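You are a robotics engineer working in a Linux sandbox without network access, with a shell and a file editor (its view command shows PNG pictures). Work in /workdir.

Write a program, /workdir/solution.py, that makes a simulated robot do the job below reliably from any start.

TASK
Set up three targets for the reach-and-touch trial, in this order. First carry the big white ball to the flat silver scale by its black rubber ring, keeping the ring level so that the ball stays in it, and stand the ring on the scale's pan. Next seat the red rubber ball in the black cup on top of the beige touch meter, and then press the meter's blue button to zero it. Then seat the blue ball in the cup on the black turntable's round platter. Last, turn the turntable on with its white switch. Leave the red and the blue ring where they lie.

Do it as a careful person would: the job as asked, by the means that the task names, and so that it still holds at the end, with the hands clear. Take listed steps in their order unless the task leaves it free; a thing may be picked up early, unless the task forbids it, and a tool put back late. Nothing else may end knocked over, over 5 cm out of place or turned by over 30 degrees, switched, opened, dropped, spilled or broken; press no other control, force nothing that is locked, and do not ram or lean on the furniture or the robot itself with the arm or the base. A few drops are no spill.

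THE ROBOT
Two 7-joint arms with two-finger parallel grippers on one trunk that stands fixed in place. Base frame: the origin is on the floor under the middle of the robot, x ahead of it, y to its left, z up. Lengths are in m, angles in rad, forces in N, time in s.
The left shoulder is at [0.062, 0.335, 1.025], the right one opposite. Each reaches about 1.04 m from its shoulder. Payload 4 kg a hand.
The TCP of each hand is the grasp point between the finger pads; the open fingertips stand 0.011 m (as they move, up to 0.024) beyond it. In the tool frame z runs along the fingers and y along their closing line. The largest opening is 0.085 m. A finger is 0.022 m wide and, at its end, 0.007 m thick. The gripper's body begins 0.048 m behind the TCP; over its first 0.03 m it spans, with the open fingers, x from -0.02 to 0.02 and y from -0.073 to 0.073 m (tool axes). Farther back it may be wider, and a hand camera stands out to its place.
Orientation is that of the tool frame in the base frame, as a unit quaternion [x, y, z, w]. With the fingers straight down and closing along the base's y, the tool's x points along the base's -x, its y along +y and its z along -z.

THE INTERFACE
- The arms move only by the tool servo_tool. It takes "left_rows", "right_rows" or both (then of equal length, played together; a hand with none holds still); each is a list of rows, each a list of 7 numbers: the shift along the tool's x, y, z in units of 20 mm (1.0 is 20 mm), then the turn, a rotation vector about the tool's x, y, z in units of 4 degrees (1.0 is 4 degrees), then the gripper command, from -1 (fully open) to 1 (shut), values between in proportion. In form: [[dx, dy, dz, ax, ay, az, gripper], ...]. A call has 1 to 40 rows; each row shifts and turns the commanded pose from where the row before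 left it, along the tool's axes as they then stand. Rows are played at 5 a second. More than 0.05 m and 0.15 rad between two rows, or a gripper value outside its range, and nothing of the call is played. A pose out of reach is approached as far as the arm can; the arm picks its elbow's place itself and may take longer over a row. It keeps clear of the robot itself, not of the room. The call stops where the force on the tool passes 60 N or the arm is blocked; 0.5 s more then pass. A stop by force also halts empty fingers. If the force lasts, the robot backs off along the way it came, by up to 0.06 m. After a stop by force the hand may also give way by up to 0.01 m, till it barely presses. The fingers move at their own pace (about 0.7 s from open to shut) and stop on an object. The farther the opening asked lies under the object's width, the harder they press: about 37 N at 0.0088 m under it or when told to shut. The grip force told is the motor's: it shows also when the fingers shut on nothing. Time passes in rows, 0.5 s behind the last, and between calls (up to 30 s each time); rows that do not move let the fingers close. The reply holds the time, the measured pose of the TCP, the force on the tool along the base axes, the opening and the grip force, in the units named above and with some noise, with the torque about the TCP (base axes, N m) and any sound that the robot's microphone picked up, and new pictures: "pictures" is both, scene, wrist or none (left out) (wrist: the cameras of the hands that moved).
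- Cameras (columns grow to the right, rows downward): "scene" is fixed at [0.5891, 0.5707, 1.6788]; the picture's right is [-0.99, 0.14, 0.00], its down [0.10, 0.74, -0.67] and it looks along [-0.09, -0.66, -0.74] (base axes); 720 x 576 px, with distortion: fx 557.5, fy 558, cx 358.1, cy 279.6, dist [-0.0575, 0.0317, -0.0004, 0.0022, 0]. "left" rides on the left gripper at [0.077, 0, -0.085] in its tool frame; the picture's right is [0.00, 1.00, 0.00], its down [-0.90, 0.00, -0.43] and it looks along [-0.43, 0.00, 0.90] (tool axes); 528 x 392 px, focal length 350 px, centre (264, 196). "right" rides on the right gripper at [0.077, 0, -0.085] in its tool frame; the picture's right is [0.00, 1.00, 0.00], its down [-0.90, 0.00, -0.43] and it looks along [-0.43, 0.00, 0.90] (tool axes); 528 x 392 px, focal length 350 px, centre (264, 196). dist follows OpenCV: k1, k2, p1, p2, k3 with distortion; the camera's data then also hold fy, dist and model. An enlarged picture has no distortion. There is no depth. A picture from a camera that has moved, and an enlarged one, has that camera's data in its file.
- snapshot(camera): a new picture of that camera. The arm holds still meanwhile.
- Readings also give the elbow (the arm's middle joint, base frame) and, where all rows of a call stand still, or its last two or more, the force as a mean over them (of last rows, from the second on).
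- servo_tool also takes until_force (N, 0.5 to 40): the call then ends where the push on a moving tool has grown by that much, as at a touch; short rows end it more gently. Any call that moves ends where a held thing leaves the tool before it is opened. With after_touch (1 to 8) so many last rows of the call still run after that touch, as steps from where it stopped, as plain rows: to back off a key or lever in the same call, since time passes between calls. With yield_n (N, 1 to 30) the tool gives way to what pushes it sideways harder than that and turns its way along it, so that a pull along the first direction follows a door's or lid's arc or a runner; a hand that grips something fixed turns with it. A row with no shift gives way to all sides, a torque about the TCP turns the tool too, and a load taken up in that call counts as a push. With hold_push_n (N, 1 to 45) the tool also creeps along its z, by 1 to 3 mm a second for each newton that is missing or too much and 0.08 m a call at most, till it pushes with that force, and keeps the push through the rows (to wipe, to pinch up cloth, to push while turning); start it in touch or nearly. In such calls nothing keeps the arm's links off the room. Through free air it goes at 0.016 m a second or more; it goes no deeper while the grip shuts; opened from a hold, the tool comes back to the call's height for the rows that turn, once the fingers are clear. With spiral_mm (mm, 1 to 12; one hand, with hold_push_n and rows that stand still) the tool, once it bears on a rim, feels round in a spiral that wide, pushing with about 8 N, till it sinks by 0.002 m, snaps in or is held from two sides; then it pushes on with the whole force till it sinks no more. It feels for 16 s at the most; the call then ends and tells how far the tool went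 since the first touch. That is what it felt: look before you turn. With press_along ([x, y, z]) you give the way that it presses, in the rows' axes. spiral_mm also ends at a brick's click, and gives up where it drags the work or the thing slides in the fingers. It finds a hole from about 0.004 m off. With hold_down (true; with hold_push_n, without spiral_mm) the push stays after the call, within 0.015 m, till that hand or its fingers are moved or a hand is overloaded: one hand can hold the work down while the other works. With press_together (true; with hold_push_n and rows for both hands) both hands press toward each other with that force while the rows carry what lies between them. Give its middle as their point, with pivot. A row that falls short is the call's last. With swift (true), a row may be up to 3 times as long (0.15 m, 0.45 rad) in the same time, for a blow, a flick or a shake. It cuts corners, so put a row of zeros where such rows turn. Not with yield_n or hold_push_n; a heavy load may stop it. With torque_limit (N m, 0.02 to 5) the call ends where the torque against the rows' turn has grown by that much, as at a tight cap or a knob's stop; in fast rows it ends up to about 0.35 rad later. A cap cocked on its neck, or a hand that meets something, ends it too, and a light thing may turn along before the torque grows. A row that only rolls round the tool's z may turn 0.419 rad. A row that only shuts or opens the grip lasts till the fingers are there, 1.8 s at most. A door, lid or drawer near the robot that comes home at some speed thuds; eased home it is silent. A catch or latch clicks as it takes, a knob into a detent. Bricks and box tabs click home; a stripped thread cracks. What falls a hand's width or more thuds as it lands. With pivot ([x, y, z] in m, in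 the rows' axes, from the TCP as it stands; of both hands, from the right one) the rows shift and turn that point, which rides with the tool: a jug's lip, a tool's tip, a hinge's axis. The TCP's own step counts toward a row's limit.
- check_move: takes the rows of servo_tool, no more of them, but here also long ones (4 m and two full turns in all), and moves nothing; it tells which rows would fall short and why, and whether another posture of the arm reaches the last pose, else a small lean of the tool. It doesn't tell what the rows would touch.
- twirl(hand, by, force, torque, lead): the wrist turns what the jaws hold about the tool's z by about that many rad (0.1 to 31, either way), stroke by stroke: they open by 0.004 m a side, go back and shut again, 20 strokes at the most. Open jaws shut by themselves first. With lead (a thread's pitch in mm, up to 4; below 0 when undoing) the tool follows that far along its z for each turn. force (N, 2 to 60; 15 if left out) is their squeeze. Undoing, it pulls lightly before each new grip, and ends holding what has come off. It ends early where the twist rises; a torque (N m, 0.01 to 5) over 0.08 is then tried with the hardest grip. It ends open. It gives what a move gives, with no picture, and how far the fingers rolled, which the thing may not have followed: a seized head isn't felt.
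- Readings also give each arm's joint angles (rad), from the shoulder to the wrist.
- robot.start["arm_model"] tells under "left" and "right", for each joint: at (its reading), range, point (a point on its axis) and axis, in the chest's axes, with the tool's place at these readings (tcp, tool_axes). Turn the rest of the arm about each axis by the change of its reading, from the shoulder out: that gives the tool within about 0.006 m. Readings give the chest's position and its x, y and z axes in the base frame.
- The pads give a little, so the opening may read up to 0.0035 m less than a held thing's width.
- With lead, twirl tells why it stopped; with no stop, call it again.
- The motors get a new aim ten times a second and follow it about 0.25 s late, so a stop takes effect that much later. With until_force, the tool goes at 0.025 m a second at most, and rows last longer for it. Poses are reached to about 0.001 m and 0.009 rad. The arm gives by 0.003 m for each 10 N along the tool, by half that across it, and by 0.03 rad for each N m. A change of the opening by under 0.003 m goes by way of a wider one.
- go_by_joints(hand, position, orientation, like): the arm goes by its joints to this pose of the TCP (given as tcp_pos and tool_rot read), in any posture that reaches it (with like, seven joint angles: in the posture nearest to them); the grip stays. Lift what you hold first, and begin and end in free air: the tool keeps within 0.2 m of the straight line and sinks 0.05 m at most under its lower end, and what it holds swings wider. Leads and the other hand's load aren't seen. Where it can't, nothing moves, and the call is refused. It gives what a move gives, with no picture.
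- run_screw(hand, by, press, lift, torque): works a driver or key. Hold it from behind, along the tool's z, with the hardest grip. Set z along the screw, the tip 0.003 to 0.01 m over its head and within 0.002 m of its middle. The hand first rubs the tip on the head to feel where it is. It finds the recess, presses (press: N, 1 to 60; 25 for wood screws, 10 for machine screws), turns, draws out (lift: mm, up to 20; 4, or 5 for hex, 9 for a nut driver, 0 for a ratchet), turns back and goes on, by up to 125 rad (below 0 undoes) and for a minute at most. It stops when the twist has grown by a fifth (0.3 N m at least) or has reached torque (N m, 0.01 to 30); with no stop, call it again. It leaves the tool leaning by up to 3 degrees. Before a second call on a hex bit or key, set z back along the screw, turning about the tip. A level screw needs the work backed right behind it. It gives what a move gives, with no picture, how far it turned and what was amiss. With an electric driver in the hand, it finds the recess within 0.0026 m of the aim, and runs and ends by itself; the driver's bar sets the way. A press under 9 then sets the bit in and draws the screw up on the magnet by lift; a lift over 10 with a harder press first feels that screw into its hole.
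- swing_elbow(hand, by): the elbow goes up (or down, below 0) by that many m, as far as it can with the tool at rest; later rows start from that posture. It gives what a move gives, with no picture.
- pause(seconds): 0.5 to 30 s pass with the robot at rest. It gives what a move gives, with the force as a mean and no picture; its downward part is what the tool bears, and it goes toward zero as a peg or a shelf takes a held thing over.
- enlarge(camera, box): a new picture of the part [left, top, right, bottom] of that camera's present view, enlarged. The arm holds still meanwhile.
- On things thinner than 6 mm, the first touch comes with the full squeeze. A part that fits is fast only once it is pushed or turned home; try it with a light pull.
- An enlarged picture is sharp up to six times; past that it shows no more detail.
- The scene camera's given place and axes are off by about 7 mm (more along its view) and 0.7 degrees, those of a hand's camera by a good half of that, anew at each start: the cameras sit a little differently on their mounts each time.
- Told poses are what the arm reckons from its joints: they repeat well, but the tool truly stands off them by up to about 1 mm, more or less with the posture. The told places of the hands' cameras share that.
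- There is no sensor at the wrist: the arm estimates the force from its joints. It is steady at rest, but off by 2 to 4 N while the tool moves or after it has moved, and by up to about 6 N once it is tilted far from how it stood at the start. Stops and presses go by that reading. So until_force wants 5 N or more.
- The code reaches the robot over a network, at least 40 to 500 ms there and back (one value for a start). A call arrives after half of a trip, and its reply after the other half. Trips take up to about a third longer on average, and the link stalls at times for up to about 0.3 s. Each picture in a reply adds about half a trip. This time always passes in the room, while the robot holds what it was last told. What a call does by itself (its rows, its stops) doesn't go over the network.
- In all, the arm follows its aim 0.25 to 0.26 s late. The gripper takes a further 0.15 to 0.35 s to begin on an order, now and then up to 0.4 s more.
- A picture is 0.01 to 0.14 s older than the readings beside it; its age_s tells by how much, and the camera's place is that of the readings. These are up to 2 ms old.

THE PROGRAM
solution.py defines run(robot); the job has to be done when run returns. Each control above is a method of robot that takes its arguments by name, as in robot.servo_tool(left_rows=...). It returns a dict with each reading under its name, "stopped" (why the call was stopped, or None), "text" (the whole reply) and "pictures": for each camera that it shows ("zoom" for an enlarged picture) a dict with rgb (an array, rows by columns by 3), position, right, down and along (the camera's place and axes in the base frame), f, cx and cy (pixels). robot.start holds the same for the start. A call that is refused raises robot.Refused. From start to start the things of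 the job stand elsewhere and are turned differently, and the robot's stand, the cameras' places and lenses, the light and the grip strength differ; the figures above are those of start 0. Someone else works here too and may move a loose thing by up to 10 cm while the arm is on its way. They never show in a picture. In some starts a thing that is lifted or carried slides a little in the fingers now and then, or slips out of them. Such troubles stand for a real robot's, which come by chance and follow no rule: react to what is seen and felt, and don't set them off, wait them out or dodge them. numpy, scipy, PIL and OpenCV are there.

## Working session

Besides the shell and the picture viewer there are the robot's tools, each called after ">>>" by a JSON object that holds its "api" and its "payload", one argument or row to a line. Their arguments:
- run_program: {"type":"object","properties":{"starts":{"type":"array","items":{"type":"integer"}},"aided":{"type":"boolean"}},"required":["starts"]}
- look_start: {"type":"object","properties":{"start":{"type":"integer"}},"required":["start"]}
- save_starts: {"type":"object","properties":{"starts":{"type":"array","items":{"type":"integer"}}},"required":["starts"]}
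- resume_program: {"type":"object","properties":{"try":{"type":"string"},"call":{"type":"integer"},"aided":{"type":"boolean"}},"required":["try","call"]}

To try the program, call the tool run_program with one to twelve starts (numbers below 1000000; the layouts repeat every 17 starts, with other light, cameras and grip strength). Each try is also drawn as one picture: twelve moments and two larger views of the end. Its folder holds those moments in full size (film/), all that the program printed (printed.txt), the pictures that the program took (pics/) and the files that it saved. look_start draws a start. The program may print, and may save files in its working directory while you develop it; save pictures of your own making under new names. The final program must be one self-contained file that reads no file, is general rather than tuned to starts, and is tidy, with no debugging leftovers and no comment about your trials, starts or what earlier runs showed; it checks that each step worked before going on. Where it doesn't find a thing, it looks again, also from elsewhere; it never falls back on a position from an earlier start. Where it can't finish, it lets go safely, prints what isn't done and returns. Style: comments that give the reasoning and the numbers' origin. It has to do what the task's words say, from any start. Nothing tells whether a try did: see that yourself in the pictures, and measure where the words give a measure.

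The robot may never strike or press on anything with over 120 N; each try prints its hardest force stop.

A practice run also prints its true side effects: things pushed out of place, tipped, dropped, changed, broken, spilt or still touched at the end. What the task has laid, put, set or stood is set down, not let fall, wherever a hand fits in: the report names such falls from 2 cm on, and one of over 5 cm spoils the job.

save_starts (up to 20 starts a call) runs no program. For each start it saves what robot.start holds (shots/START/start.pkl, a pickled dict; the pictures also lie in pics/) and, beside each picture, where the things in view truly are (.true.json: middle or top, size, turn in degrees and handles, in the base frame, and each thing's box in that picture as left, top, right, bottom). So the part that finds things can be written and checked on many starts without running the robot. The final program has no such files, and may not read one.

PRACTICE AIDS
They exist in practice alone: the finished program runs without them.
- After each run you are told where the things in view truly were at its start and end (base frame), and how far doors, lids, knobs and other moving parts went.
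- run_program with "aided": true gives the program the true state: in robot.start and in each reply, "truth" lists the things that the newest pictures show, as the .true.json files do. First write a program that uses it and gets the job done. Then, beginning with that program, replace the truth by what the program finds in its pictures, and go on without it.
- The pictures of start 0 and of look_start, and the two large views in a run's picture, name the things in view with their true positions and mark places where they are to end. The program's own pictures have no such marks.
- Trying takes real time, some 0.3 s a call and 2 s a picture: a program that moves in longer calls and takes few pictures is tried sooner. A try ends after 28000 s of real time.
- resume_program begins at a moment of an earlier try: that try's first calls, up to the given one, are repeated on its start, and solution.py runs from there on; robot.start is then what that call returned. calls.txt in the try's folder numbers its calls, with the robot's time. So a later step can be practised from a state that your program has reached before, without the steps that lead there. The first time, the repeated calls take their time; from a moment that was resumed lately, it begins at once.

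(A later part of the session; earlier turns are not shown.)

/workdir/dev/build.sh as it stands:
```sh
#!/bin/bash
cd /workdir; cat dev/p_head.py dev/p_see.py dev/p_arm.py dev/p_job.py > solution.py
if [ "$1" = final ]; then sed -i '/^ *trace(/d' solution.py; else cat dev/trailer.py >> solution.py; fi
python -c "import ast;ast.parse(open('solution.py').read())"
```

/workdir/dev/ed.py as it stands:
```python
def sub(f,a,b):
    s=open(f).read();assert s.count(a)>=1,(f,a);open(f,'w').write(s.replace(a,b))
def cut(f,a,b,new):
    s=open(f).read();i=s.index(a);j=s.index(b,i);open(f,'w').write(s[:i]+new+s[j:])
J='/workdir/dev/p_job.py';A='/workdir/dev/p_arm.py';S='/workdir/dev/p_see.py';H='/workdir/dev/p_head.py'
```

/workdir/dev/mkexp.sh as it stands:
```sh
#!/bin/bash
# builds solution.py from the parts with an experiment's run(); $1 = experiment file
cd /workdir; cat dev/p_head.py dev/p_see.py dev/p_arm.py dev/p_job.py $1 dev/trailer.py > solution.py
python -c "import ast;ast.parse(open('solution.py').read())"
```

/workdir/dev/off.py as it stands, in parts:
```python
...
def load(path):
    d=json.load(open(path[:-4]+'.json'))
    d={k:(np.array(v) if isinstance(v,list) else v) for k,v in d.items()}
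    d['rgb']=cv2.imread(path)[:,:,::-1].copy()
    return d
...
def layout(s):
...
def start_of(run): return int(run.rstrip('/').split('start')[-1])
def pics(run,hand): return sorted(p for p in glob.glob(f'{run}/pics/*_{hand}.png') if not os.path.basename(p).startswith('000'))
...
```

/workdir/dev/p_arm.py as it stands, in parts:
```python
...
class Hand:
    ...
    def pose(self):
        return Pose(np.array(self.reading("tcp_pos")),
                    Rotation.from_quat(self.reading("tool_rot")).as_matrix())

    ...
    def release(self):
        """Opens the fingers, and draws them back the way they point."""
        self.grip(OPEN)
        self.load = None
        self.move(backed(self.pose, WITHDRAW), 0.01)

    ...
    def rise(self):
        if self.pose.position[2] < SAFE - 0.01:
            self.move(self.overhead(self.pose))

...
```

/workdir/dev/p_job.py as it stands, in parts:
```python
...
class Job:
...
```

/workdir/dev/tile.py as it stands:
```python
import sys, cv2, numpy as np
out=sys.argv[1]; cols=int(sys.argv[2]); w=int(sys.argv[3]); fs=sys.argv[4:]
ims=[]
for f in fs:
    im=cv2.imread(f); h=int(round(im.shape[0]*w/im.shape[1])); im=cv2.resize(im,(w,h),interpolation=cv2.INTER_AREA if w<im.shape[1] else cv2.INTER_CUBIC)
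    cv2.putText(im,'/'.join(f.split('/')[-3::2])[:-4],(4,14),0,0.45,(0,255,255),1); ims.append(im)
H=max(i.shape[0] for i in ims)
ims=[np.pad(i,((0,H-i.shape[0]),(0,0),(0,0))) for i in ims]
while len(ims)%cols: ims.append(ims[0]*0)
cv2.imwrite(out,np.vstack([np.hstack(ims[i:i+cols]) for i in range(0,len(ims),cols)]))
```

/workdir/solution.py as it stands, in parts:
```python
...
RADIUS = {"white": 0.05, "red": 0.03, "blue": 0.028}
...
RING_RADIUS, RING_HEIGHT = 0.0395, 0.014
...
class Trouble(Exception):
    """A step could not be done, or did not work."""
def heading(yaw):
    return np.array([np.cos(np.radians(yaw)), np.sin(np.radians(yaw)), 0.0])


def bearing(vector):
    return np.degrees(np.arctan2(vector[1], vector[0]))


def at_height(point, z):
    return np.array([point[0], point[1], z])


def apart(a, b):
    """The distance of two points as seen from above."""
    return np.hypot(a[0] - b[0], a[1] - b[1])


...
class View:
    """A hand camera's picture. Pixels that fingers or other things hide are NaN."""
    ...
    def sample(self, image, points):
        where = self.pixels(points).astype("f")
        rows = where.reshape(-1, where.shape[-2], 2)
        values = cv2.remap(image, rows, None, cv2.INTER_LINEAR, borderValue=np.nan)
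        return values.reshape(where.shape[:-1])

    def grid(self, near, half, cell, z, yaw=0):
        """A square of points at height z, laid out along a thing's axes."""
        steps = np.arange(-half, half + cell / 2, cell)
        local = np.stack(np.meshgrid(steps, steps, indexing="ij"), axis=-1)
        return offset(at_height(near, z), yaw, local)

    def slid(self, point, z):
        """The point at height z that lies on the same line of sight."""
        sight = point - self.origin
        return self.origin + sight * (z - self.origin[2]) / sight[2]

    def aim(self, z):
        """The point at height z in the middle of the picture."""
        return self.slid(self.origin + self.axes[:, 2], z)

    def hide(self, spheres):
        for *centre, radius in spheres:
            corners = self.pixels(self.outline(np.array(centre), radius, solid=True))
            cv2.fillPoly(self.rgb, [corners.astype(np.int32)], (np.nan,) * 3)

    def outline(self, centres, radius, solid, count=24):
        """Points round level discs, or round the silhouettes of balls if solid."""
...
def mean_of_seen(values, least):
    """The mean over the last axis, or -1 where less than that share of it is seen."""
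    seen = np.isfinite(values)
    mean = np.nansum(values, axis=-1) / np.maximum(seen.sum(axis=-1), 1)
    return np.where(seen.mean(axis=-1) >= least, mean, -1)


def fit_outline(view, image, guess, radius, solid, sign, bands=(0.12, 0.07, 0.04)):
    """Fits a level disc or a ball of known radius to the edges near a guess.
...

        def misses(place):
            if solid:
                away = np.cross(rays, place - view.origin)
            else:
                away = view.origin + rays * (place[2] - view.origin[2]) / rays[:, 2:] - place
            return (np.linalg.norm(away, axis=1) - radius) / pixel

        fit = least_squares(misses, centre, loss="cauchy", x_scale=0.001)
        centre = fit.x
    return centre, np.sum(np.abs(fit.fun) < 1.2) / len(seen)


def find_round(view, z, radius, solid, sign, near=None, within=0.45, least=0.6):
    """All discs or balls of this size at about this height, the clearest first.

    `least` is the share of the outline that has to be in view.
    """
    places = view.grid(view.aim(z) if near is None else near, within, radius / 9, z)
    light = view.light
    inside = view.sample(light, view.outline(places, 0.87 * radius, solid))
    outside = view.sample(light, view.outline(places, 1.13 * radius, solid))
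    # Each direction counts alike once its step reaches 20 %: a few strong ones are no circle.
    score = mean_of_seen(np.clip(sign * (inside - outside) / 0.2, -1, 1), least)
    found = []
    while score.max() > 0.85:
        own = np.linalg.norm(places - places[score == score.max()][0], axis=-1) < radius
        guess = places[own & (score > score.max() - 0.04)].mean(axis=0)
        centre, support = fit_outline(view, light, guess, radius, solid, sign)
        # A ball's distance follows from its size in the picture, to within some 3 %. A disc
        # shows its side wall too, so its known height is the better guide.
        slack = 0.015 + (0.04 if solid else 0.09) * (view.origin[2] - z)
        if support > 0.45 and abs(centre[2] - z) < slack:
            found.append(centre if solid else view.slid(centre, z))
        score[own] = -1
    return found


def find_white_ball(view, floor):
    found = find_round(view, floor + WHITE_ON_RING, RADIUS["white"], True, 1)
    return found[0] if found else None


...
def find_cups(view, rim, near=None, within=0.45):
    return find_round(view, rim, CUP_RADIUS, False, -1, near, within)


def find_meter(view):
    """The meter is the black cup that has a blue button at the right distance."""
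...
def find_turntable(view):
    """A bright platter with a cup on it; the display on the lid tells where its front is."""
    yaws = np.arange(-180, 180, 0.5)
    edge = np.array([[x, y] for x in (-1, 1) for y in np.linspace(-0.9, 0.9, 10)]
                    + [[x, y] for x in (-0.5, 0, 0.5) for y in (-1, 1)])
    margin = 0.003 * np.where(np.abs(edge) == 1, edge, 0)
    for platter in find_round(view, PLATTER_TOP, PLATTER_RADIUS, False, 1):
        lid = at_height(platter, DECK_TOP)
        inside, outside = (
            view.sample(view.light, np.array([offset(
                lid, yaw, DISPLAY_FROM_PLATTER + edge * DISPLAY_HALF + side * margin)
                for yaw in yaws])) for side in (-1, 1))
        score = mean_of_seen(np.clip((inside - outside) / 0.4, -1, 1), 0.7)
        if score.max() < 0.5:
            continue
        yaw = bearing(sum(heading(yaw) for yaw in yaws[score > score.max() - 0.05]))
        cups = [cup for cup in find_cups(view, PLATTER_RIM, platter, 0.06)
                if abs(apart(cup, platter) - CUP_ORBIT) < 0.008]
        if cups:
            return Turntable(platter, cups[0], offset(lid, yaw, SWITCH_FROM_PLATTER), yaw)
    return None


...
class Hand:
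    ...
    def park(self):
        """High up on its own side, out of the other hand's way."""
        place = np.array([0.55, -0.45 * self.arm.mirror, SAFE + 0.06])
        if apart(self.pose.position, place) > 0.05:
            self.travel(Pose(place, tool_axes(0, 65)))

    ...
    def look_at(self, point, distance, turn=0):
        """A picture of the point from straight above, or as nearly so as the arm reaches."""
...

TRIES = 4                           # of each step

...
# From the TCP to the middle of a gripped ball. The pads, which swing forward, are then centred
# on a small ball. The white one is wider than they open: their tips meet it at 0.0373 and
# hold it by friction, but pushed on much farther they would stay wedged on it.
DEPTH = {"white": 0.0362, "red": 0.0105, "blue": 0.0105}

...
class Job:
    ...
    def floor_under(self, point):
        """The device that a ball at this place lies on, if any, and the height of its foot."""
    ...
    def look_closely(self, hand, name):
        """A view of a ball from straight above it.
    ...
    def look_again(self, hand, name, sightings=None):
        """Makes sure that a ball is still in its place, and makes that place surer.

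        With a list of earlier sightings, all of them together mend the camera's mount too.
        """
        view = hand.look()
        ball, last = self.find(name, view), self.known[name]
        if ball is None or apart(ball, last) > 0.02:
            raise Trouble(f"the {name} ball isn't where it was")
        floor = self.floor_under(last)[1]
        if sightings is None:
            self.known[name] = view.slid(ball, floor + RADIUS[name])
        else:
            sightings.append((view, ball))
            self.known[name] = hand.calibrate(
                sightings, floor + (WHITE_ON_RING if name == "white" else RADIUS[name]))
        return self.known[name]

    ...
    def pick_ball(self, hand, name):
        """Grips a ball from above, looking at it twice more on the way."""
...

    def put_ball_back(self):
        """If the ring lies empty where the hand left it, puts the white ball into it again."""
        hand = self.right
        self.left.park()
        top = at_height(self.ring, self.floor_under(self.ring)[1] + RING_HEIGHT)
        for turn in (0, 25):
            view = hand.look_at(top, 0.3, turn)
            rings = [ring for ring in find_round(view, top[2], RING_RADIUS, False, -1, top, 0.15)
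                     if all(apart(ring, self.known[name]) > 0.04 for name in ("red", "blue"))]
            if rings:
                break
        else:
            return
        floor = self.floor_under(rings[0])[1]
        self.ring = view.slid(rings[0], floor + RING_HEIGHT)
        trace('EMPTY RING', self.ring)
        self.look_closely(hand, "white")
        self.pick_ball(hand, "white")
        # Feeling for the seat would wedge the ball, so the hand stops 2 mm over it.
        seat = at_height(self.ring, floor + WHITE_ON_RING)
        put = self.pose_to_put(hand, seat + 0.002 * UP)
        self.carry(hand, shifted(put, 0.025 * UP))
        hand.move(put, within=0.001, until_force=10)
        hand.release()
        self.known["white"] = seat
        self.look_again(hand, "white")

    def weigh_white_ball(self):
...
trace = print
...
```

```bash
cd /workdir && python dev/tile.py /tmp/a.png 3 528 runs/016_start123/pics/073_right.png runs/016_start122/pics/024_right.png runs/016_start123/pics/075_right.png; cat > /tmp/t.py <<'EOF'
import sys; sys.path[:0]=['/workdir','/workdir/dev']
from off import *
import solution as S
run='runs/016_start123'
bal=np.median(load(pics(run,'right')[0])['rgb'][:238].reshape(-1,3),axis=0).astype('f')+4
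v=S.View(load(run+'/pics/073_right.png'),bal,np.zeros(6))
print(v.origin)
z=0.902;radius=0.05
places = v.grid(v.aim(z), 0.45, radius / 9, z)
light=v.light
inside = v.sample(light, v.outline(places, 0.87 * radius, True))
outside = v.sample(light, v.outline(places, 1.13 * radius, True))
score = S.mean_of_seen(np.clip((inside - outside) / 0.2, -1, 1), 0.6)
print(score.max(), places[score==score.max()])
own = np.linalg.norm(places - places[score == score.max()][0], axis=-1) < radius
guess = places[own & (score > score.max() - 0.04)].mean(axis=0)
print(guess,S.fit_outline(v,light,guess,radius,True,1))
EOF
python /tmp/t.py
```

```text
[ 0.7277 -0.2888  1.191 ]
1.0 [[ 0.7267 -0.299   0.902 ]
 [ 0.7267 -0.2934  0.902 ]
 [ 0.7323 -0.299   0.902 ]
 [ 0.7323 -0.2934  0.902 ]
 [ 0.7323 -0.2878  0.902 ]]
[ 0.7307 -0.2934  0.902 ] (array([ 0.7254, -0.2385,  1.1903]), 0.0)
```

View /tmp/a.png

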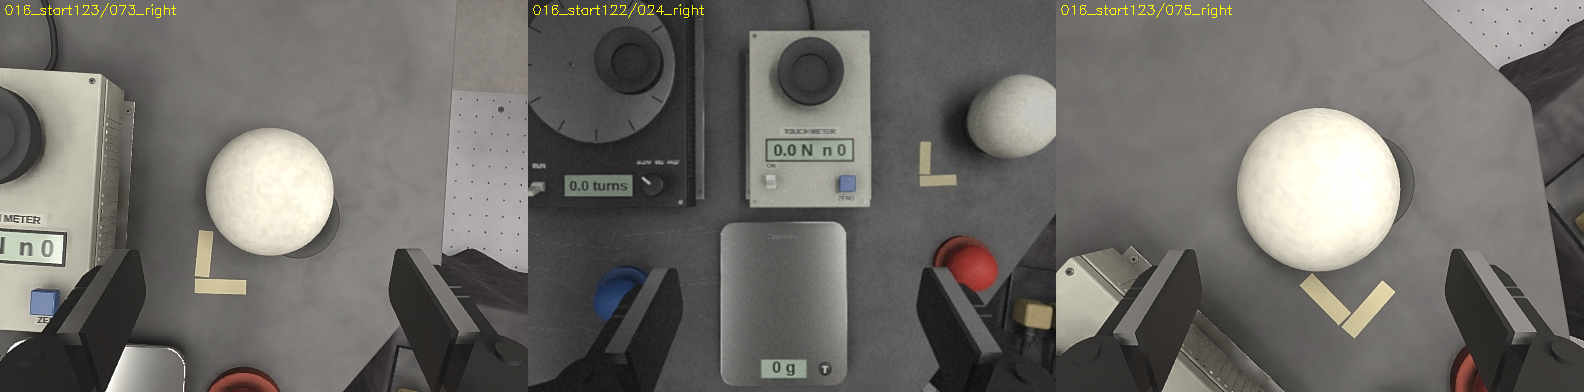

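```bash
cd /workdir && cp solution.py /tmp/sol_before.py && cat > /tmp/e.py <<'EOF'
exec(open('/workdir/dev/ed.py').read())
sub(S,'''        def misses(place):
            if solid:''','''        def misses(step):
            place = centre + step
            if solid:''')
sub(S,'''        fit = least_squares(misses, centre, loss="cauchy", x_scale=0.001)
        centre = fit.x
''','''        # Solving for a step from zero makes the solver set out by millimetres, not by metres.
        fit = least_squares(misses, np.zeros(3), loss="cauchy", x_scale=0.002)
        centre = centre + fit.x
''')
cut(J,'    def put_ball_back(self):','        self.pick_ball(hand, "white")','''    def put_ball_back(self):
        """After a slip the white ball may lie beside its ring or on its rim: puts it back in."""
        hand = self.right
        self.left.park()
        self.look_closely(hand, "white")
        ball, floor = self.known["white"], self.floor_under(self.ring)[1]
        on_rim = ball[2] > self.floor_under(ball)[1] + RADIUS["white"] + RING_HEIGHT * 0.6
        # The camera peers past the ball, first from the side where the ring was left.
        for turn in (0, 120, -120):
            spot = at_height(self.ring, floor) + 0.04 * heading(bearing(self.ring - ball) + turn)
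            view = hand.look_at(spot, 0.32)
            view.hide([[*ball, RADIUS["white"] + 0.003]])
            # From 6 cm on, a ball that isn't on the rim is out of the ring.
            rings = [ring for ring in find_round(view, floor + RING_HEIGHT / 2, RING_RADIUS,
                                                 False, -1, self.ring, 0.15, least=0.33)
                     if on_rim == (apart(ring, ball) < 0.06)
                     and all(apart(ring, self.known[name]) > 0.04 for name in ("red", "blue"))]
            trace('RINGS', on_rim, ball, rings)
            if rings:
                break
        else:
            if on_rim:
                raise Trouble("the ring under the white ball can't be made out")
            return
        floor = self.floor_under(rings[0])[1]
        self.ring = view.slid(rings[0], floor + RING_HEIGHT / 2)
''')
sub(J,'''            self.known[name] = view.slid(ball, floor + RADIUS[name])
''','''            # Known heights are surer than the ball's size: it lies low, or on a ring's rim.
            heights = floor + RADIUS[name] + np.array([0, RING_HEIGHT])
            self.known[name] = view.slid(ball, heights[np.abs(heights - ball[2]).argmin()])
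''')
EOF
python /tmp/e.py && dev/build.sh && cat > dev/t16.py <<'EOF'
# regression: old and new finders on all saved pictures of some runs
import sys,importlib.util; sys.path[:0]=['/workdir','/workdir/dev']
from off import *
from multiprocessing import Pool
def mod(p,n):
    sp=importlib.util.spec_from_file_location(n,p);m=importlib.util.module_from_spec(sp);sp.loader.exec_module(m);m.trace=lambda*a:0;return m
O,N=mod('/tmp/sol_before.py','o'),mod('/workdir/solution.py','n')
def one(run):
    out=[];cnt=0
    for h in('left','right'):
        bal=None
        for p in pics(run,h):
            pic=load(p)
            if bal is None: bal=np.median(pic['rgb'][:238].reshape(-1,3),axis=0).astype('f')+4
            r=[]
            for M in(O,N):
                v=M.View(pic,bal,np.zeros(6))
                m=M.find_meter(v);t=M.find_turntable(v)
                r.append(dict(w=M.find_white_ball(v,0.85),m=m and m.cup,t=t and t.cup))
            for k in r[0]:
                a,b=r[0][k],r[1][k];cnt+=b is not None
                if (a is None)!=(b is None) or (a is not None and np.abs(a-b).max()>0.002): out.append((p,k,a,b))
    return out,cnt
if __name__=='__main__':
    with Pool(os.cpu_count()) as P:
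        for o,c in P.imap(one,sorted(glob.glob('/workdir/runs/016_*'))):
            print(c)
            for x in o: print(*x)
EOF
nproc; time python dev/t16.py 2>&1 | cut -c1-200
```

```text
2
18
/workdir/runs/016_start113/pics/053_left.png w [0.4924 0.0473 0.9162] [0.4924 0.0485 0.9184]
13
14
18
19
14
19
15
18
17
/workdir/runs/016_start122/pics/076_left.png m [ 0.6846 -0.0026  0.925 ] None
39
/workdir/runs/016_start123/pics/073_right.png w None [ 0.7302 -0.2922  0.9132]
17
real	1m38.270s
user	2m42.585s
sys	0m17.640s
```

```bash
cd /workdir && cat > dev/x3.py <<'EOF'

_find = Job.find_things
def _pre(self):
    # takes up the state after the real slip of try 016_start123
    self.ring = self.right.pose.position
    self.right.release(); self.right.rise()
    _find(self)
    self.right.mount = np.array([-0.001, 0.0026, -0.0007, -0.001, -0.0012, 0.0001])
    self.known['white'] = at_height(self.ring, 0.902)
Job.find_things = _pre
def _stop(self): raise SystemExit
EOF
dev/mkexp.sh dev/x3.py
```

```text
(no output)
```

>>> {"api": "resume_program", "payload": {
  "try": "016_start123",
  "call": 37,
  "aided": true
}}

```text
start 123: the program ran to its end; ended at 422 s after 201 calls; force stops 0; side effects: none; picture: runs/017_start123/film.png
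truly, at the start (base frame, m): rubber ball ring middle [0.71, -0.32, 0.857], turned -90.0 degrees; bench scale pan top [0.488, -0.14, 0.868], turned -90.0 degrees; red ball middle [0.52, -0.28, 0.88], turned -90.0 degrees; touch meter seat top [0.76, -0.07, 0.917], turned -90.0 degrees; zero button middle [0.629, -0.115, 0.909], slid to -0.0 (shut 0.0, open 0.004); blue ball middle [0.48, 0.18, 0.878], turned -90.0 degrees; turntable cup top [0.775, 0.145, 0.914], turned -90.0 degrees; turntable switch middle [0.622, 0.27, 0.905], turned to -25.0 degrees (shut -25.0, open 25.0); rubber ball ring middle [0.48, 0.18, 0.857], turned -90.0 degrees; speed dial middle [0.628, 0.12, 0.91], turned to -50.0 degrees (shut -50.0, open 50.0); touch meter switch middle [0.633, -0.022, 0.91], turned to 25.0 degrees (shut -25.0, open 25.0)
truly, at the end (base frame, m): rubber ball ring middle [0.491, -0.143, 0.875], turned -80.0 degrees; red ball middle [0.76, -0.071, 0.947], turned -120.0 degrees; touch meter seat top [0.76, -0.07, 0.917], turned -90.0 degrees; zero button middle [0.629, -0.115, 0.909], slid to -0.0 (shut 0.0, open 0.004); blue ball middle [0.781, 0.233, 0.941], turned 94.0 degrees; turntable cup top [0.775, 0.235, 0.914], turned 90.0 degrees; turntable switch middle [0.632, 0.27, 0.905], turned to 25.0 degrees (shut -25.0, open 25.0); roll timer switch middle [0.723, 0.455, 0.9], turned to -25.0 degrees (shut -25.0, open 25.0); touch probe middle [0.46, 0.369, 0.86], turned -90.0 degrees; reset button middle [0.73, 0.385, 0.899], slid to -0.0 (shut 0.0, open 0.004); rubber ball ring middle [0.52, -0.28, 0.857], turned -90.0 degrees; white ball middle [0.491, -0.143, 0.92], turned -155.0 degrees; speed dial middle [0.628, 0.12, 0.91], turned to -50.0 degrees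 (shut -50.0, open 50.0); turntable platter middle [0.775, 0.198, 0.906], turned to 899.7 degrees (shut 0.0, open 360.0); bench scale middle [0.47, -0.14, 0.859], turned -90.0 degrees
truly, parts that move: zero button slides from 0 (shut) to 4 (open) mm: -0 at the start, -0 to 4 on the way, -0 at the end; turntable switch turns from -25 (shut) to 25 (open) degrees: -25 at the start, -25 to 25 on the way, 25 at the end; speed dial turns from -50 (shut) to 50 (open) degrees: -50 at the start, -50 to -50 on the way, -50 at the end; touch meter switch turns from -25 (shut) to 25 (open) degrees: 25 at the start, 25 to 25 on the way, 25 at the end; turntable platter turns from 0 (shut) to 360 (open) degrees: 0 at the start, 0 to 899.7 on the way, 899.7 at the end; touch meter cup slides from -1 (shut) to 6 (open) mm: 0 at the start, 0 to 2.2 on the way, 0.8 at the end; bench scale tare button slides from 0 (shut) to 2 (open) mm: -0 at the start, -0 to -0 on the way, -0 at the end; reset button slides from 0 (shut) to 4 (open) mm: -0 at the start, -0 to -0 on the way, -0 at the end
Trying to stand the white ball's ring on the scale: the right hand was stopped: stopped in row 2 (right hand): the held thing left the tool; the commanded pose is now the measured one
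Trying to stand the white ball's ring on the scale: the right hand was stopped: stopped in row 2 (right hand): the held thing left the tool; the commanded pose is now the measured one
```

```bash
cd /workdir && sed 's/ q\[.*//' runs/017_start123/log.txt | cut -c1-170 | grep -v -E 'snapshot|go_by|^CAL|^ROOM' | sed -n 14,150p
```

```text
  24 servo r t140.0 p[0.6642, -0.3365, 1.0731] w0.0848 g0.0 F[-0.1, 0.3, -0.7]
  26 servo r t141.4 p[0.6643, -0.3368, 1.0895] w0.0848 g0.0 F[-0.2, -0.6, -1.7]
  28 servo r t143.4 p[0.6942, -0.2927, 1.083] w0.0848 g0.0 F[0.6, -0.8, -0.4]
  31 servo r t146.0 p[0.6406, -0.3674, 1.0597] w0.0848 g0.0 F[0.9, -0.3, -0.3]
RINGS True [ 0.7276 -0.2909  0.9136] [array([ 0.7058, -0.3194,  0.857 ])]
  33 servo r t149.8 p[0.641, -0.3672, 1.0902] w0.0848 g0.0 F[0.8, 0.6, -0.5]
  36 servo r t153.4 p[0.694, -0.2929, 1.0139] w0.0848 g0.0 F[0.2, -0.4, 0.3]
  38 servo r t157.1 p[0.7169, -0.2916, 0.9489] w0.0848 g0.3 F[0.0, -0.9, 0.6]
  39 servo r t158.2 p[0.717, -0.2921, 0.9504] w0.0811 g14.1 F[-1.0, -1.3, 1.8]
PICK white [ 0.7279 -0.2908  0.914 ] [-0.0008 -0.0007  0.038 ] 0.0811 14.1
CARRY z 0.9653883162471633
  40 servo r t159.6 p[0.7167, -0.2913, 0.9595] w0.0768 g0.1 F[0.5, 0.8, -0.6]
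     > stopped in row 2 (right hand): the held thing left the tool; the commanded pose is now the measured one
Trying to stand the white ball's ring on the scale: the right hand was stopped: stopped in row 2 (right hand): the held thing left the tool; the commanded pose is now the
  41 servo r t161.0 p[0.7166, -0.2913, 0.9595] w0.0848 g0.1 F[0.2, 1.1, -0.7]
  42 servo r t162.5 p[0.7023, -0.2918, 1.0027] w0.0848 g0.1 F[-0.2, -0.3, -1.4]
  43 servo r t163.7 p[0.7021, -0.2922, 1.09] w0.0848 g0.0 F[1.0, 0.2, -0.5]
  45 servo r t166.1 p[0.6838, -0.2935, 1.0834] w0.0848 g0.2 F[0.8, 0.5, 0.4]
  48 servo r t168.8 p[0.6491, -0.3506, 1.0599] w0.0848 g0.1 F[0.5, -0.3, -1.2]
RINGS True [ 0.7291 -0.2886  0.9135] [array([ 0.7061, -0.3194,  0.857 ])]
  50 servo r t172.4 p[0.6487, -0.3501, 1.0904] w0.0848 g0.1 F[1.2, -0.8, -1.4]
  53 servo r t175.9 p[0.6962, -0.2912, 1.015] w0.0848 g0.1 F[1.5, -0.1, 0.2]
  55 servo r t179.6 p[0.7186, -0.2896, 0.9485] w0.0852 g1.1 F[0.9, 0.0, 0.8]
  56 servo r t180.8 p[0.7185, -0.2906, 0.949] w0.0823 g17.2 F[-0.1, -0.7, 2.6]
PICK white [ 0.7293 -0.2887  0.914 ] [-0.0006 -0.001   0.0367] 0.0823 17.2
CARRY z 0.9640393317880142
  57 servo r t182.0 p[0.7177, -0.2888, 0.9598] w0.0772 g0.0 F[-0.6, 0.0, 0.2]
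     > stopped in row 2 (right hand): the held thing left the tool; the commanded pose is now the measured one
      truth white ball [ 0.732 -0.289  0.913] -> [ 0.848 -0.19   0.9  ]
Trying to stand the white ball's ring on the scale: the right hand was stopped: stopped in row 2 (right hand): the held thing left the tool; the commanded pose is now the
  58 servo r t183.0 p[0.7177, -0.289, 0.9608] w0.0852 g0.0 F[-0.6, 0.0, -0.1]
      truth white ball [ 0.848 -0.19   0.9  ] -> [ 0.918 -0.172  0.9  ]
  59 servo r t184.6 p[0.7034, -0.2902, 1.0034] w0.0852 g0.0 F[1.0, -0.9, -1.2]
  60 servo r t185.9 p[0.7038, -0.2906, 1.0894] w0.0852 g0.0 F[0.0, 0.1, 0.6]
  62 servo r t188.3 p[0.6845, -0.2915, 1.0837] w0.0852 g0.1 F[1.0, 0.1, -1.6]
  65 servo r t191.9 p[0.6884, -0.3046, 1.0842] w0.0852 g0.0 F[0.1, 0.7, -0.4]
  72 servo r t201.1 p[0.8549, -0.1822, 1.0609] w0.0852 g0.1 F[1.0, 0.9, -2.0]
  74 servo r t202.3 p[0.8544, -0.1815, 1.0904] w0.0852 g0.1 F[0.5, -0.2, -0.8]
  76 servo r t206.1 p[0.6404, -0.3418, 1.0597] w0.0852 g0.1 F[-0.1, 0.8, -1.8]
RINGS False [ 0.9163 -0.171   0.8991] []
  78 servo r t207.3 p[0.6402, -0.3417, 1.0902] w0.0852 g0.0 F[0.8, 0.2, -0.6]
  80 servo r t209.5 p[0.7085, -0.3363, 1.0612] w0.0852 g0.2 F[0.5, -0.2, -0.4]
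RINGS False [ 0.9163 -0.171   0.8991] []
  82 servo r t210.6 p[0.7091, -0.3356, 1.0892] w0.0852 g0.1 F[-0.1, 0.0, 0.1]
  84 servo r t212.7 p[0.6707, -0.2822, 1.0595] w0.0852 g0.0 F[0.7, 0.3, -0.2]
RINGS False [ 0.9163 -0.171   0.8991] [array([ 0.7063, -0.3199,  0.857 ])]
  86 servo r t216.1 p[0.6698, -0.2825, 1.0902] w0.0852 g0.0 F[1.4, -1.0, -0.4]
  89 servo r t220.4 p[0.852, -0.1832, 0.983] w0.0852 g0.1 F[1.2, 0.7, -1.1]
  91 servo r t224.1 p[0.8941, -0.1755, 0.9285] w0.0852 g0.0 F[0.3, -0.6, -1.2]
  92 servo r t225.4 p[0.8941, -0.1757, 0.9286] w0.0833 g20.2 F[0.3, 0.6, -0.7]
PICK white [ 0.916  -0.1713  0.9   ] [-0.     -0.0003  0.0363] 0.0833 20.2
CARRY z 0.9634995555066258
  93 servo r t226.8 p[0.894, -0.1754, 0.9638] w0.0833 g20.5 F[1.5, 0.5, -1.9]
      truth white ball [ 0.918 -0.171  0.9  ] -> [ 0.918 -0.171  0.935]
  94 servo r t230.0 p[0.6944, -0.3202, 0.9628] w0.0833 g20.5 F[1.3, 0.5, -1.1]
      truth white ball [ 0.918 -0.171  0.935] -> [ 0.708 -0.32   0.928]
  95 servo r t231.5 p[0.6951, -0.3206, 0.9382] w0.0833 g20.1 F[0.1, -0.1, -0.3]
      truth white ball [ 0.708 -0.32   0.928] -> [ 0.709 -0.32   0.903]
  96 servo r t232.8 p[0.6951, -0.3206, 0.9383] w0.0852 g0.1 F[-0.1, -0.2, -0.6]
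  97 servo r t234.3 p[0.6814, -0.321, 0.981] w0.0852 g0.0 F[0.5, 0.1, -1.2]
  99 servo r t236.0 p[0.6817, -0.3204, 1.0902] w0.0852 g0.0 F[0.7, 0.7, -1.2]
  101 servo r t238.2 p[0.6724, -0.32, 1.071] w0.0852 g0.0 F[-0.5, 0.0, -1.3]
  103 servo r t240.7 p[0.6845, -0.2945, 1.0112] w0.0852 g0.1 F[0.5, -0.3, 0.4]
SCALE 0.85 [ 0.4708 -0.1431  0.868 ] 0
  107 servo r t253.6 p[0.6848, -0.2942, 1.0895] w0.0852 g0.1 F[-0.4, -1.0, -0.9]
  110 servo r t263.8 p[0.6645, -0.3795, 0.9367] w0.0852 g0.0 F[1.0, 3.6, -3.4]
  112 servo r t267.4 p[0.6719, -0.3684, 0.8703] w0.0852 g0.1 F[0.8, 2.7, -3.5]
  113 servo r t270.7 p[0.6722, -0.3683, 0.865] w0.0852 g0.0 F[1.8, 2.7, -2.1]
     > stopped in row 12 (right hand): the force on the tool changed by as much as was asked; the commanded pose now lies on the row's line, as far along as the tool g
LEVEL 0.00029298925318765705
  114 servo r t271.5 p[0.6733, -0.3685, 0.8687] w0.0852 g0.0 F[0.5, 3.2, -2.8]
  116 servo r t273.4 p[0.6938, -0.3357, 0.8668] w0.0852 g0.0 F[1.4, 2.4, -3.7]
  117 servo r t274.1 p[0.6952, -0.3351, 0.8671] w0.0852 g0.1 F[1.2, 3.9, -4.3]
  118 servo r t274.9 p[0.695, -0.3363, 0.8671] w0.0852 g0.0 F[1.0, 2.8, -4.0]
  119 servo r t276.2 p[0.695, -0.3365, 0.8673] w0.0744 g13.9 F[0.4, 2.3, -3.5]
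      truth white ball [ 0.708 -0.32   0.902] -> [ 0.709 -0.317  0.905]
RING 0.006 [ 0.0002 -0.0005  0.0003] 0.0744 13.9
CARRY z 0.9297070107468124
  120 servo r t278.3 p[0.6949, -0.3371, 0.93] w0.0744 g13.3 F[1.2, 2.0, -4.8]
      truth white ball [ 0.709 -0.317  0.905] -> [ 0.709 -0.317  0.968]
  121 servo r t281.6 p[0.481, -0.1606, 0.9305] w0.0744 g13.3 F[1.5, 2.2, -3.4]
      truth white ball [ 0.709 -0.317  0.968] -> [ 0.492 -0.138  0.968]
SCALE 0.66 [ 0.4708 -0.1411  0.868 ] 0
  123 servo r t283.4 p[0.4806, -0.1601, 0.9044] w0.0744 g13.6 F[1.6, 2.7, -4.2]
      truth white ball [ 0.492 -0.138  0.968] -> [ 0.492 -0.138  0.942]
SCALE 0.73 [ 0.4688 -0.1411  0.868 ] 0
  125 servo r t284.9 p[0.4806, -0.1612, 0.8984] w0.0744 g13.3 F[1.3, 3.1, -4.8]
      truth white ball [ 0.492 -0.138  0.942] -> [ 0.492 -0.139  0.936]
  126 servo r t289.0 p[0.4805, -0.1617, 0.8852] w0.0744 g13.3 F[0.5, 2.2, -2.6]
     > stopped in row 17 (right hand): the force on the tool changed by as much as was asked; the commanded pose now lies on the row's line, as far along as the tool g
      truth white ball [ 0.492 -0.139  0.936] -> [ 0.491 -0.14   0.923]
DOWN True [ 0.0001 -0.0006  0.0005]
  127 servo r t290.1 p[0.4804, -0.1617, 0.8852] w0.0852 g0.0 F[0.4, 2.1, -3.2]
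      truth white ball [ 0.491 -0.14   0.923] -> [ 0.491 -0.143  0.92 ]
  128 servo r t291.7 p[0.4629, -0.1982, 0.9053] w0.0852 g0.1 F[1.6, 3.6, -4.0]
  129 servo r t293.7 p[0.4635, -0.1982, 1.0898] w0.0852 g0.0 F[-0.1, 3.1, -3.2]
SCALE 0.81 [ 0.4728 -0.1431  0.868 ] 0
ONPAN 0.9305555555555556 [ 0.0031 -0.0037 -0.0038] [ 0.0011 -0.0037  0.0482]
Done: stand the white ball's ring on the scale
  134 servo r t304.4 p[0.4847, -0.2833, 1.0497] w0.0852 g0.1 F[0.0, 0.3, -1.1]
  136 servo r t307.4 p[0.4835, -0.2835, 1.0903] w0.0852 g0.1 F[1.0, 0.6, -1.4]
  139 servo r t312.2 p[0.5025, -0.2982, 0.9568] w0.0852 g0.1 F[0.4, 0.3, -0.9]
  141 servo r t315.6 p[0.5158, -0.2814, 0.89] w0.0852 g0.0 F[1.3, 0.0, -0.6]
  142 servo r t317.5 p[0.5162, -0.2815, 0.8905] w0.0595 g29.4 F[1.5, -0.2, -0.9]
PICK red [ 0.5176 -0.2792  0.88  ] [-0.0008 -0.0003  0.0108] 0.0595 29.4
CARRY z 0.991500557302721
  143 servo r t320.3 p[0.5156, -0.2822, 0.9909] w0.0595 g28.8 F[-0.8, 2.1, -2.7]
      truth red ball [ 0.519 -0.279  0.88 ] -> [ 0.518 -0.28   0.98 ]
  144 servo r t323.8 p[0.6982, -0.0852, 0.9912] w0.0595 g28.5 F[-0.5, -0.7, -2.5]
      truth red ball [ 0.518 -0.28   0.98 ] -> [ 0.698 -0.085  0.98 ]
CUP [ 0.7561 -0.0618  0.925 ] [ 0.7588 -0.0693  0.925 ] [-0.0048 -0.0008 -0.0018] 0.8714285714285714
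  146 servo r t325.5 p[0.7595, -0.0694, 0.9912] w0.0595 g25.6 F[-0.2, 1.1, -2.4]
      truth red ball [ 0.697 -0.085  0.98 ] -> [ 0.758 -0.07   0.979]
  147 servo r t326.6 p[0.7617, -0.0709, 0.9764] w0.0595 g25.0 F[0.6, 0.6, -2.2]
      truth red ball [ 0.758 -0.07   0.979] -> [ 0.76  -0.071  0.965]
  148 servo r t332.4 p[0.7613, -0.0706, 0.957] w0.0595 g25.5 F[1.7, 1.4, 2.5]
     > stopped in row 26 (right hand): the force on the tool changed by as much as was asked; the commanded pose now lies on the row's line, as far along as the tool g
      truth red ball [ 0.76  -0.071  0.965] -> [ 0.76  -0.071  0.945]
DOWN True [ 0.0007 -0.0005  0.0005]
  149 servo r t333.8 p[0.7615, -0.0706, 0.956] w0.0852 g0.0 F[0.1, 1.3, -0.5]
  150 servo r t335.3 p[0.7478, -0.0757, 0.9985] w0.0852 g0.0 F[0.8, 1.6, -0.9]
  151 servo r t336.5 p[0.7309, -0.0823, 1.0556] w0.0852 g0.1 F[0.0, 1.2, -1.8]
SEATED [-0.0012 -0.0014  0.    ]
Done: seat the red ball on the meter
  153 servo r t337.8 p[0.7306, -0.082, 1.0899] w0.0852 g0.0 F[0.8, 1.0, -0.3]
  155 servo r t342.0 p[0.5995, -0.128, 1.0434] w0.0852 g0.1 F[1.0, 0.2, -0.5]
BUTTON [ 0.631  -0.1165  0.913 ] [array([ 0.6267, -0.1151,  0.913 ])]
  157 servo r t343.8 p[0.5998, -0.1282, 1.0434] w0.0 g34.1 F[-0.3, -0.6, -0.8]
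  158 servo r t345.7 p[0.6305, -0.1138, 0.9457] w0.0 g33.7 F[-0.8, 0.9, -0.2]
  159 servo r t350.1 p[0.631, -0.1135, 0.9335] w0.0 g31.8 F[0.4, -0.4, 8.7]
     > heard: click
PRESS True [ 0.0007  0.0002 -0.0051]
  160 servo r t351.2 p[0.6295, -0.114, 0.9636] w0.0 g33.7 F[0.0, 1.4, -1.1]
  161 servo r t352.0 p[0.6306, -0.1139, 0.9691] w0.0 g34.0 F[0.2, 0.7, -1.2]
  162 servo r t353.8 p[0.6307, -0.1135, 0.9691] w0.0848 g0.1 F[0.5, 0.0, -0.6]
Done: zero the meter
  163 servo r t355.4 p[0.6308, -0.1141, 1.0895] w0.0848 g0.0 F[0.5, 0.8, -1.1]
```

```bash
cd /workdir && ls runs/017_start123/pics | grep right.png | tr '\n' ' '; grep -n -E 'snapshot' runs/017_start123/calls.txt | head -40 | cut -c1-100; ls runs/015_start101/pics | grep right.png | tr '\n' ' '
```

```text
060_right.png 062_right.png 066_right.png 068_right.png 081_right.png 086_right.png 089_right.png 093_right.png 095_right.png 105_right.png 109_right.png 112_right.png 114_right.png 124_right.png 128_right.png 130_right.png 132_right.png 135_right.png 140_right.png 144_right.png 148_right.png 152_right.png 154_right.png 163_right.png 167_right.png 169_right.png 176_right.png 178_right.png 182_right.png 204_right.png 208_right.png 210_right.png 216_right.png 223_right.png 228_right.png 2:2 9.7 s snapshot
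4:4 19.1 s snapshot
6:6 24.3 s snapshot
9:9 31.9 s snapshot
11:11 34.4 s snapshot
14:14 39.0 s snapshot
16:16 41.6 s snapshot
20:20 48.1 s snapshot
22:22 50.6 s snapshot
25:25 57.7 s snapshot
28:28 71.8 s snapshot
30:30 74.0 s snapshot
34:34 81.6 s snapshot
42:42 97.4 s snapshot
44:44 105.8 s snapshot
46:46 110.4 s snapshot
49:49 117.1 s snapshot
51:51 119.6 s snapshot
54:54 124.3 s snapshot
56:56 127.0 s snapshot
62:62 140.1 s snapshot
66:66 143.4 s snapshot
69:69 146.1 s snapshot
72:72 151.8 s snapshot
74:74 153.5 s snapshot
83:83 166.2 s snapshot
86:86 168.8 s snapshot
89:89 174.2 s snapshot
91:91 176.0 s snapshot
100:100 188.4 s snapshot
103:103 191.9 s snapshot
105:105 195.3 s snapshot
107:107 197.8 s snapshot
110:110 201.1 s snapshot
114:114 206.2 s snapshot
118:118 209.6 s snapshot
122:122 212.8 s snapshot
125:125 218.5 s snapshot
127:127 220.5 s snapshot
135:135 234.4 s snapshot
047_right.png 049_right.png 053_right.png 055_right.png 069_right.png 073_right.png 078_right.png 081_right.png 085_right.png 088_right.png 091_right.png 100_right.png 105_right.png 107_right.png 113_right.png 116_right.png 120_right.png 133_right.png 137_right.png 142_right.png 145_right.png 148_right.png 152_right.png 154_right.png 163_right.png 167_right.png 169_right.png 176_right.png 178_right.png 182_right.png 202_right.png 205_right.png 208_right.png 214_right.png 222_right.png 226_right.png 
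```

```bash
cd /workdir && P=runs/017_start123/pics; Q=runs/015_start101/pics; python dev/tile.py /tmp/a.png 3 528 $P/089_right.png $P/109_right.png $P/140_right.png $P/144_right.png $P/148_right.png $Q/069_right.png
```

```text
(no output)
```

View /tmp/a.png

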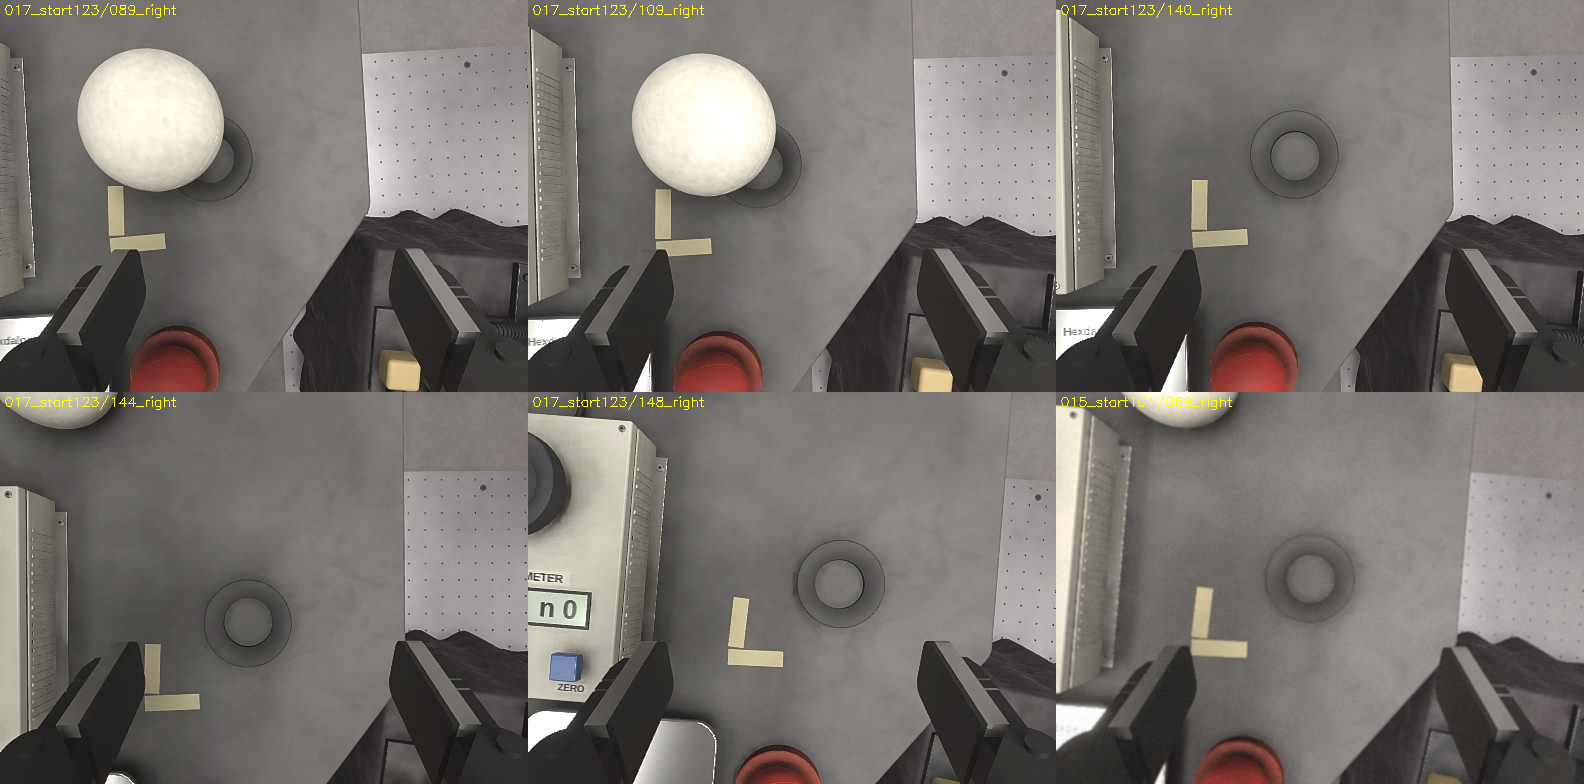

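```bash
cd /workdir && cat > /tmp/e.py <<'EOF'
exec(open('/workdir/dev/ed.py').read())
cut(S,'def find_round(','    places = view.grid(view.aim(z) if near','''def find_round(view, z, radius, solid, contrast, near=None, within=0.45, least=0.6):
    """All discs or balls of this size at about this height, the clearest first.

    They are brighter than what lies round them by the contrast, or darker if it is below 0.
    `least` is the share of the outline that has to be in view.
    """
''')
sub(S,'''    # Each direction counts alike once its step reaches 20 %: a few strong ones are no circle.
    score = mean_of_seen(np.clip(sign * (inside - outside) / 0.2, -1, 1), least)''','''    # All directions that have the contrast count alike: a few strong ones are no circle.
    score = mean_of_seen(np.clip((inside - outside) / contrast, -1, 1), least)''')
sub(S,"fit_outline(view, light, guess, radius, solid, sign)\n        # A ball","fit_outline(view, light, guess, radius, solid, np.sign(contrast))\n        # A ball")
sub(S,'''RADIUS["white"], True, 1)
    return found[0] if found else None
''','''RADIUS["white"], True, 0.2)
    return found[0] if found else None


def find_rings(view, floor, near):
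    """Seen from above, the black ring shines and is only a tenth darker than the table."""
    return find_round(view, floor + RING_HEIGHT / 2, RING_RADIUS, False, -0.07, near, 0.15, 0.33)
''')
sub(S,"CUP_RADIUS, False, -1, near","CUP_RADIUS, False, -0.2, near")
sub(S,"PLATTER_RADIUS, False, 1)","PLATTER_RADIUS, False, 0.2)")
sub(J,'''find_round(view, floor + RING_HEIGHT / 2, RING_RADIUS,
                                                 False, -1, self.ring, 0.15, least=0.33)
''','''find_rings(view, floor, self.ring)
''')
sub(J,'''their tips meet it at 0.0373 and
# hold it by friction, but pushed on much farther they would stay wedged on it.
DEPTH = {"white": 0.0362,''','''their tips meet it at 0.0373 and
# hold it by friction if pressed on by 2 mm. Pressed on by 6 mm they would stay wedged on it.
DEPTH = {"white": 0.035,''')
sub(J,"TRIES = 4 ","TRIES = 6 ")
EOF
python /tmp/e.py && dev/build.sh && cat > dev/t15.py <<'EOF'
import sys; sys.path[:0]=['/workdir','/workdir/dev']
from off import *
import solution as S, re
for run in ['runs/015_start101','runs/017_start123']+sorted(glob.glob('runs/016_*')):
    bal=None; L=layout(start_of(run))
    for p in pics(run,'right'):
        pic=load(p)
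        if bal is None: bal=np.median(pic['rgb'][:238].reshape(-1,3),axis=0).astype('f')+4
        v=S.View(pic,bal,np.zeros(6))
        if v.axes[2,2]>-0.98 or S.apart(v.origin,L['white'])>0.08: continue
        b=S.find_white_ball(v,0.85)
        if b is not None: v.hide([[*b,0.053]])
        print(p[5:],b,[r[:2] for r in S.find_rings(v,0.85,L['white'])])
EOF
python dev/t15.py 2>&1 | cut -c1-200
```

```text
015_start101/pics/069_right.png None [array([ 0.7043, -0.2766]), array([ 0.5652, -0.2006])]
015_start101/pics/073_right.png None [array([ 0.7043, -0.2768]), array([ 0.562 , -0.2041])]
015_start101/pics/078_right.png None [array([ 0.7043, -0.2769]), array([ 0.8503, -0.166 ])]
015_start101/pics/100_right.png [ 0.7041 -0.2761  0.899 ] []
015_start101/pics/105_right.png [ 0.7041 -0.2766  0.9   ] []
015_start101/pics/107_right.png [ 0.7048 -0.2766  0.8993] []
015_start101/pics/133_right.png None [array([ 0.6959, -0.2889]), array([ 0.5608, -0.2077])]
015_start101/pics/137_right.png None [array([ 0.6959, -0.2888])]
015_start101/pics/142_right.png None [array([ 0.6957, -0.2895])]
015_start101/pics/163_right.png [ 0.6958 -0.2882  0.8989] []
015_start101/pics/167_right.png [ 0.6957 -0.2889  0.8996] [array([ 0.5612, -0.2078])]
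015_start101/pics/169_right.png [ 0.6964 -0.2888  0.8991] []
017_start123/pics/081_right.png [ 0.7301 -0.2922  0.9126] []
017_start123/pics/086_right.png [ 0.7306 -0.292   0.9129] [array([ 0.709 , -0.3215])]
017_start123/pics/089_right.png [ 0.7301 -0.2919  0.9127] [array([ 0.5617, -0.2592]), array([ 0.7086, -0.321 ])]
017_start123/pics/093_right.png [ 0.7306 -0.2919  0.9127] [array([ 0.708 , -0.3221])]
017_start123/pics/095_right.png [ 0.7306 -0.2919  0.9123] []
017_start123/pics/105_right.png [ 0.732  -0.2898  0.9128] [array([ 0.7089, -0.3213])]
017_start123/pics/109_right.png [ 0.7316 -0.2901  0.9125] [array([ 0.7089, -0.3209])]
017_start123/pics/112_right.png [ 0.7321 -0.2897  0.9126] [array([ 0.7087, -0.3214])]
017_start123/pics/114_right.png [ 0.732  -0.2898  0.9123] []
017_start123/pics/124_right.png None [array([ 0.7093, -0.3171]), array([ 0.5585, -0.1961])]
017_start123/pics/128_right.png None [array([ 0.7096, -0.3195])]
017_start123/pics/140_right.png None [array([ 0.7094, -0.3206])]
017_start123/pics/144_right.png None [array([ 0.7086, -0.3208])]
017_start123/pics/148_right.png None [array([ 0.7091, -0.3168]), array([ 0.5566, -0.1966])]
017_start123/pics/163_right.png [ 0.7091 -0.3208  0.9006] []
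017_start123/pics/167_right.png [ 0.7092 -0.3209  0.9008] []
017_start123/pics/169_right.png [ 0.7071 -0.3229  0.9009] []
016_start113/pics/025_right.png [ 0.7092 -0.2731  0.9075] []
016_start113/pics/028_right.png [ 0.7068 -0.2717  0.9075] []
016_start114/pics/026_right.png [ 0.7591 -0.2725  0.8938] []
016_start114/pics/029_right.png [ 0.7579 -0.272   0.8939] [array([ 0.6158, -0.386 ])]
016_start115/pics/028_right.png [ 0.7097 -0.2734  0.9045] []
016_start115/pics/030_right.png [ 0.7074 -0.2714  0.9038] []
016_start116/pics/006_right.png [ 0.6625 -0.2698  0.9051] []
016_start116/pics/043_right.png [ 0.662  -0.2689  0.9053] []
016_start116/pics/045_right.png [ 0.6618 -0.2703  0.9055] []
016_start117/pics/027_right.png [ 0.6592 -0.3182  0.9041] []
016_start117/pics/029_right.png [ 0.6593 -0.3182  0.9036] []
016_start118/pics/027_right.png [ 0.7093 -0.2779  0.9077] []
016_start118/pics/029_right.png [ 0.706  -0.2752  0.9084] []
016_start119/pics/023_right.png [ 0.758  -0.3233  0.901 ] []
016_start119/pics/026_right.png [ 0.7567 -0.3201  0.9005] []
016_start120/pics/027_right.png [ 0.7081 -0.2682  0.9051] []
016_start120/pics/029_right.png [ 0.7097 -0.2664  0.9044] []
016_start121/pics/027_right.png [ 0.659 -0.372  0.899] []
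016_start121/pics/029_right.png [ 0.6581 -0.3707  0.8988] []
016_start122/pics/006_right.png [ 0.6552 -0.2732  0.8978] []
016_start122/pics/041_right.png [ 0.6557 -0.274   0.8967] []
016_start122/pics/044_right.png [ 0.6545 -0.2688  0.8961] [array([ 0.512 , -0.3846]), array([ 0.625 , -0.1408]), array([ 0.5154, -0.3356])]
016_start123/pics/026_right.png [ 0.7109 -0.3208  0.9009] []
016_start123/pics/029_right.png [ 0.7091 -0.3224  0.9007] []
016_start123/pics/059_right.png [ 0.7301 -0.2919  0.9123] [array([ 0.7108, -0.3029]), array([ 0.7088, -0.3209])]
016_start123/pics/064_right.png [ 0.7306 -0.2906  0.9127] [array([ 0.7095, -0.3193])]
016_start123/pics/068_right.png [ 0.7305 -0.2919  0.9126] [array([ 0.7112, -0.312 ]), array([ 0.7092, -0.3209])]
016_start123/pics/073_right.png [ 0.7302 -0.2922  0.9132] [array([ 0.5563, -0.1988]), array([ 0.7086, -0.3217])]
016_start123/pics/075_right.png [ 0.7286 -0.2938  0.9127] []
016_start123/pics/114_right.png [ 0.7305 -0.2864  0.9124] [array([ 0.7089, -0.314 ])]
016_start123/pics/118_right.png [ 0.7313 -0.2851  0.9131] [array([ 0.7099, -0.3124])]
016_start123/pics/123_right.png [ 0.7308 -0.2867  0.9126] [array([ 0.7093, -0.3139])]
016_start123/pics/125_right.png [ 0.7293 -0.2884  0.9128] []
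016_start123/pics/161_right.png [ 0.7307 -0.2805  0.913 ] [array([ 0.712 , -0.3066])]
016_start123/pics/166_right.png [ 0.7308 -0.2789  0.9127] [array([ 0.712 , -0.3058])]
016_start123/pics/170_right.png [ 0.7307 -0.2806  0.9126] [array([ 0.7121, -0.3072])]
016_start123/pics/172_right.png [ 0.7291 -0.2824  0.9123] []
016_start124/pics/006_right.png [ 0.6536 -0.2736  0.8995] []
016_start124/pics/043_right.png [ 0.6552 -0.2738  0.8975] []
016_start124/pics/045_right.png [ 0.6548 -0.2691  0.8971] [array([ 0.516 , -0.3857])]
```

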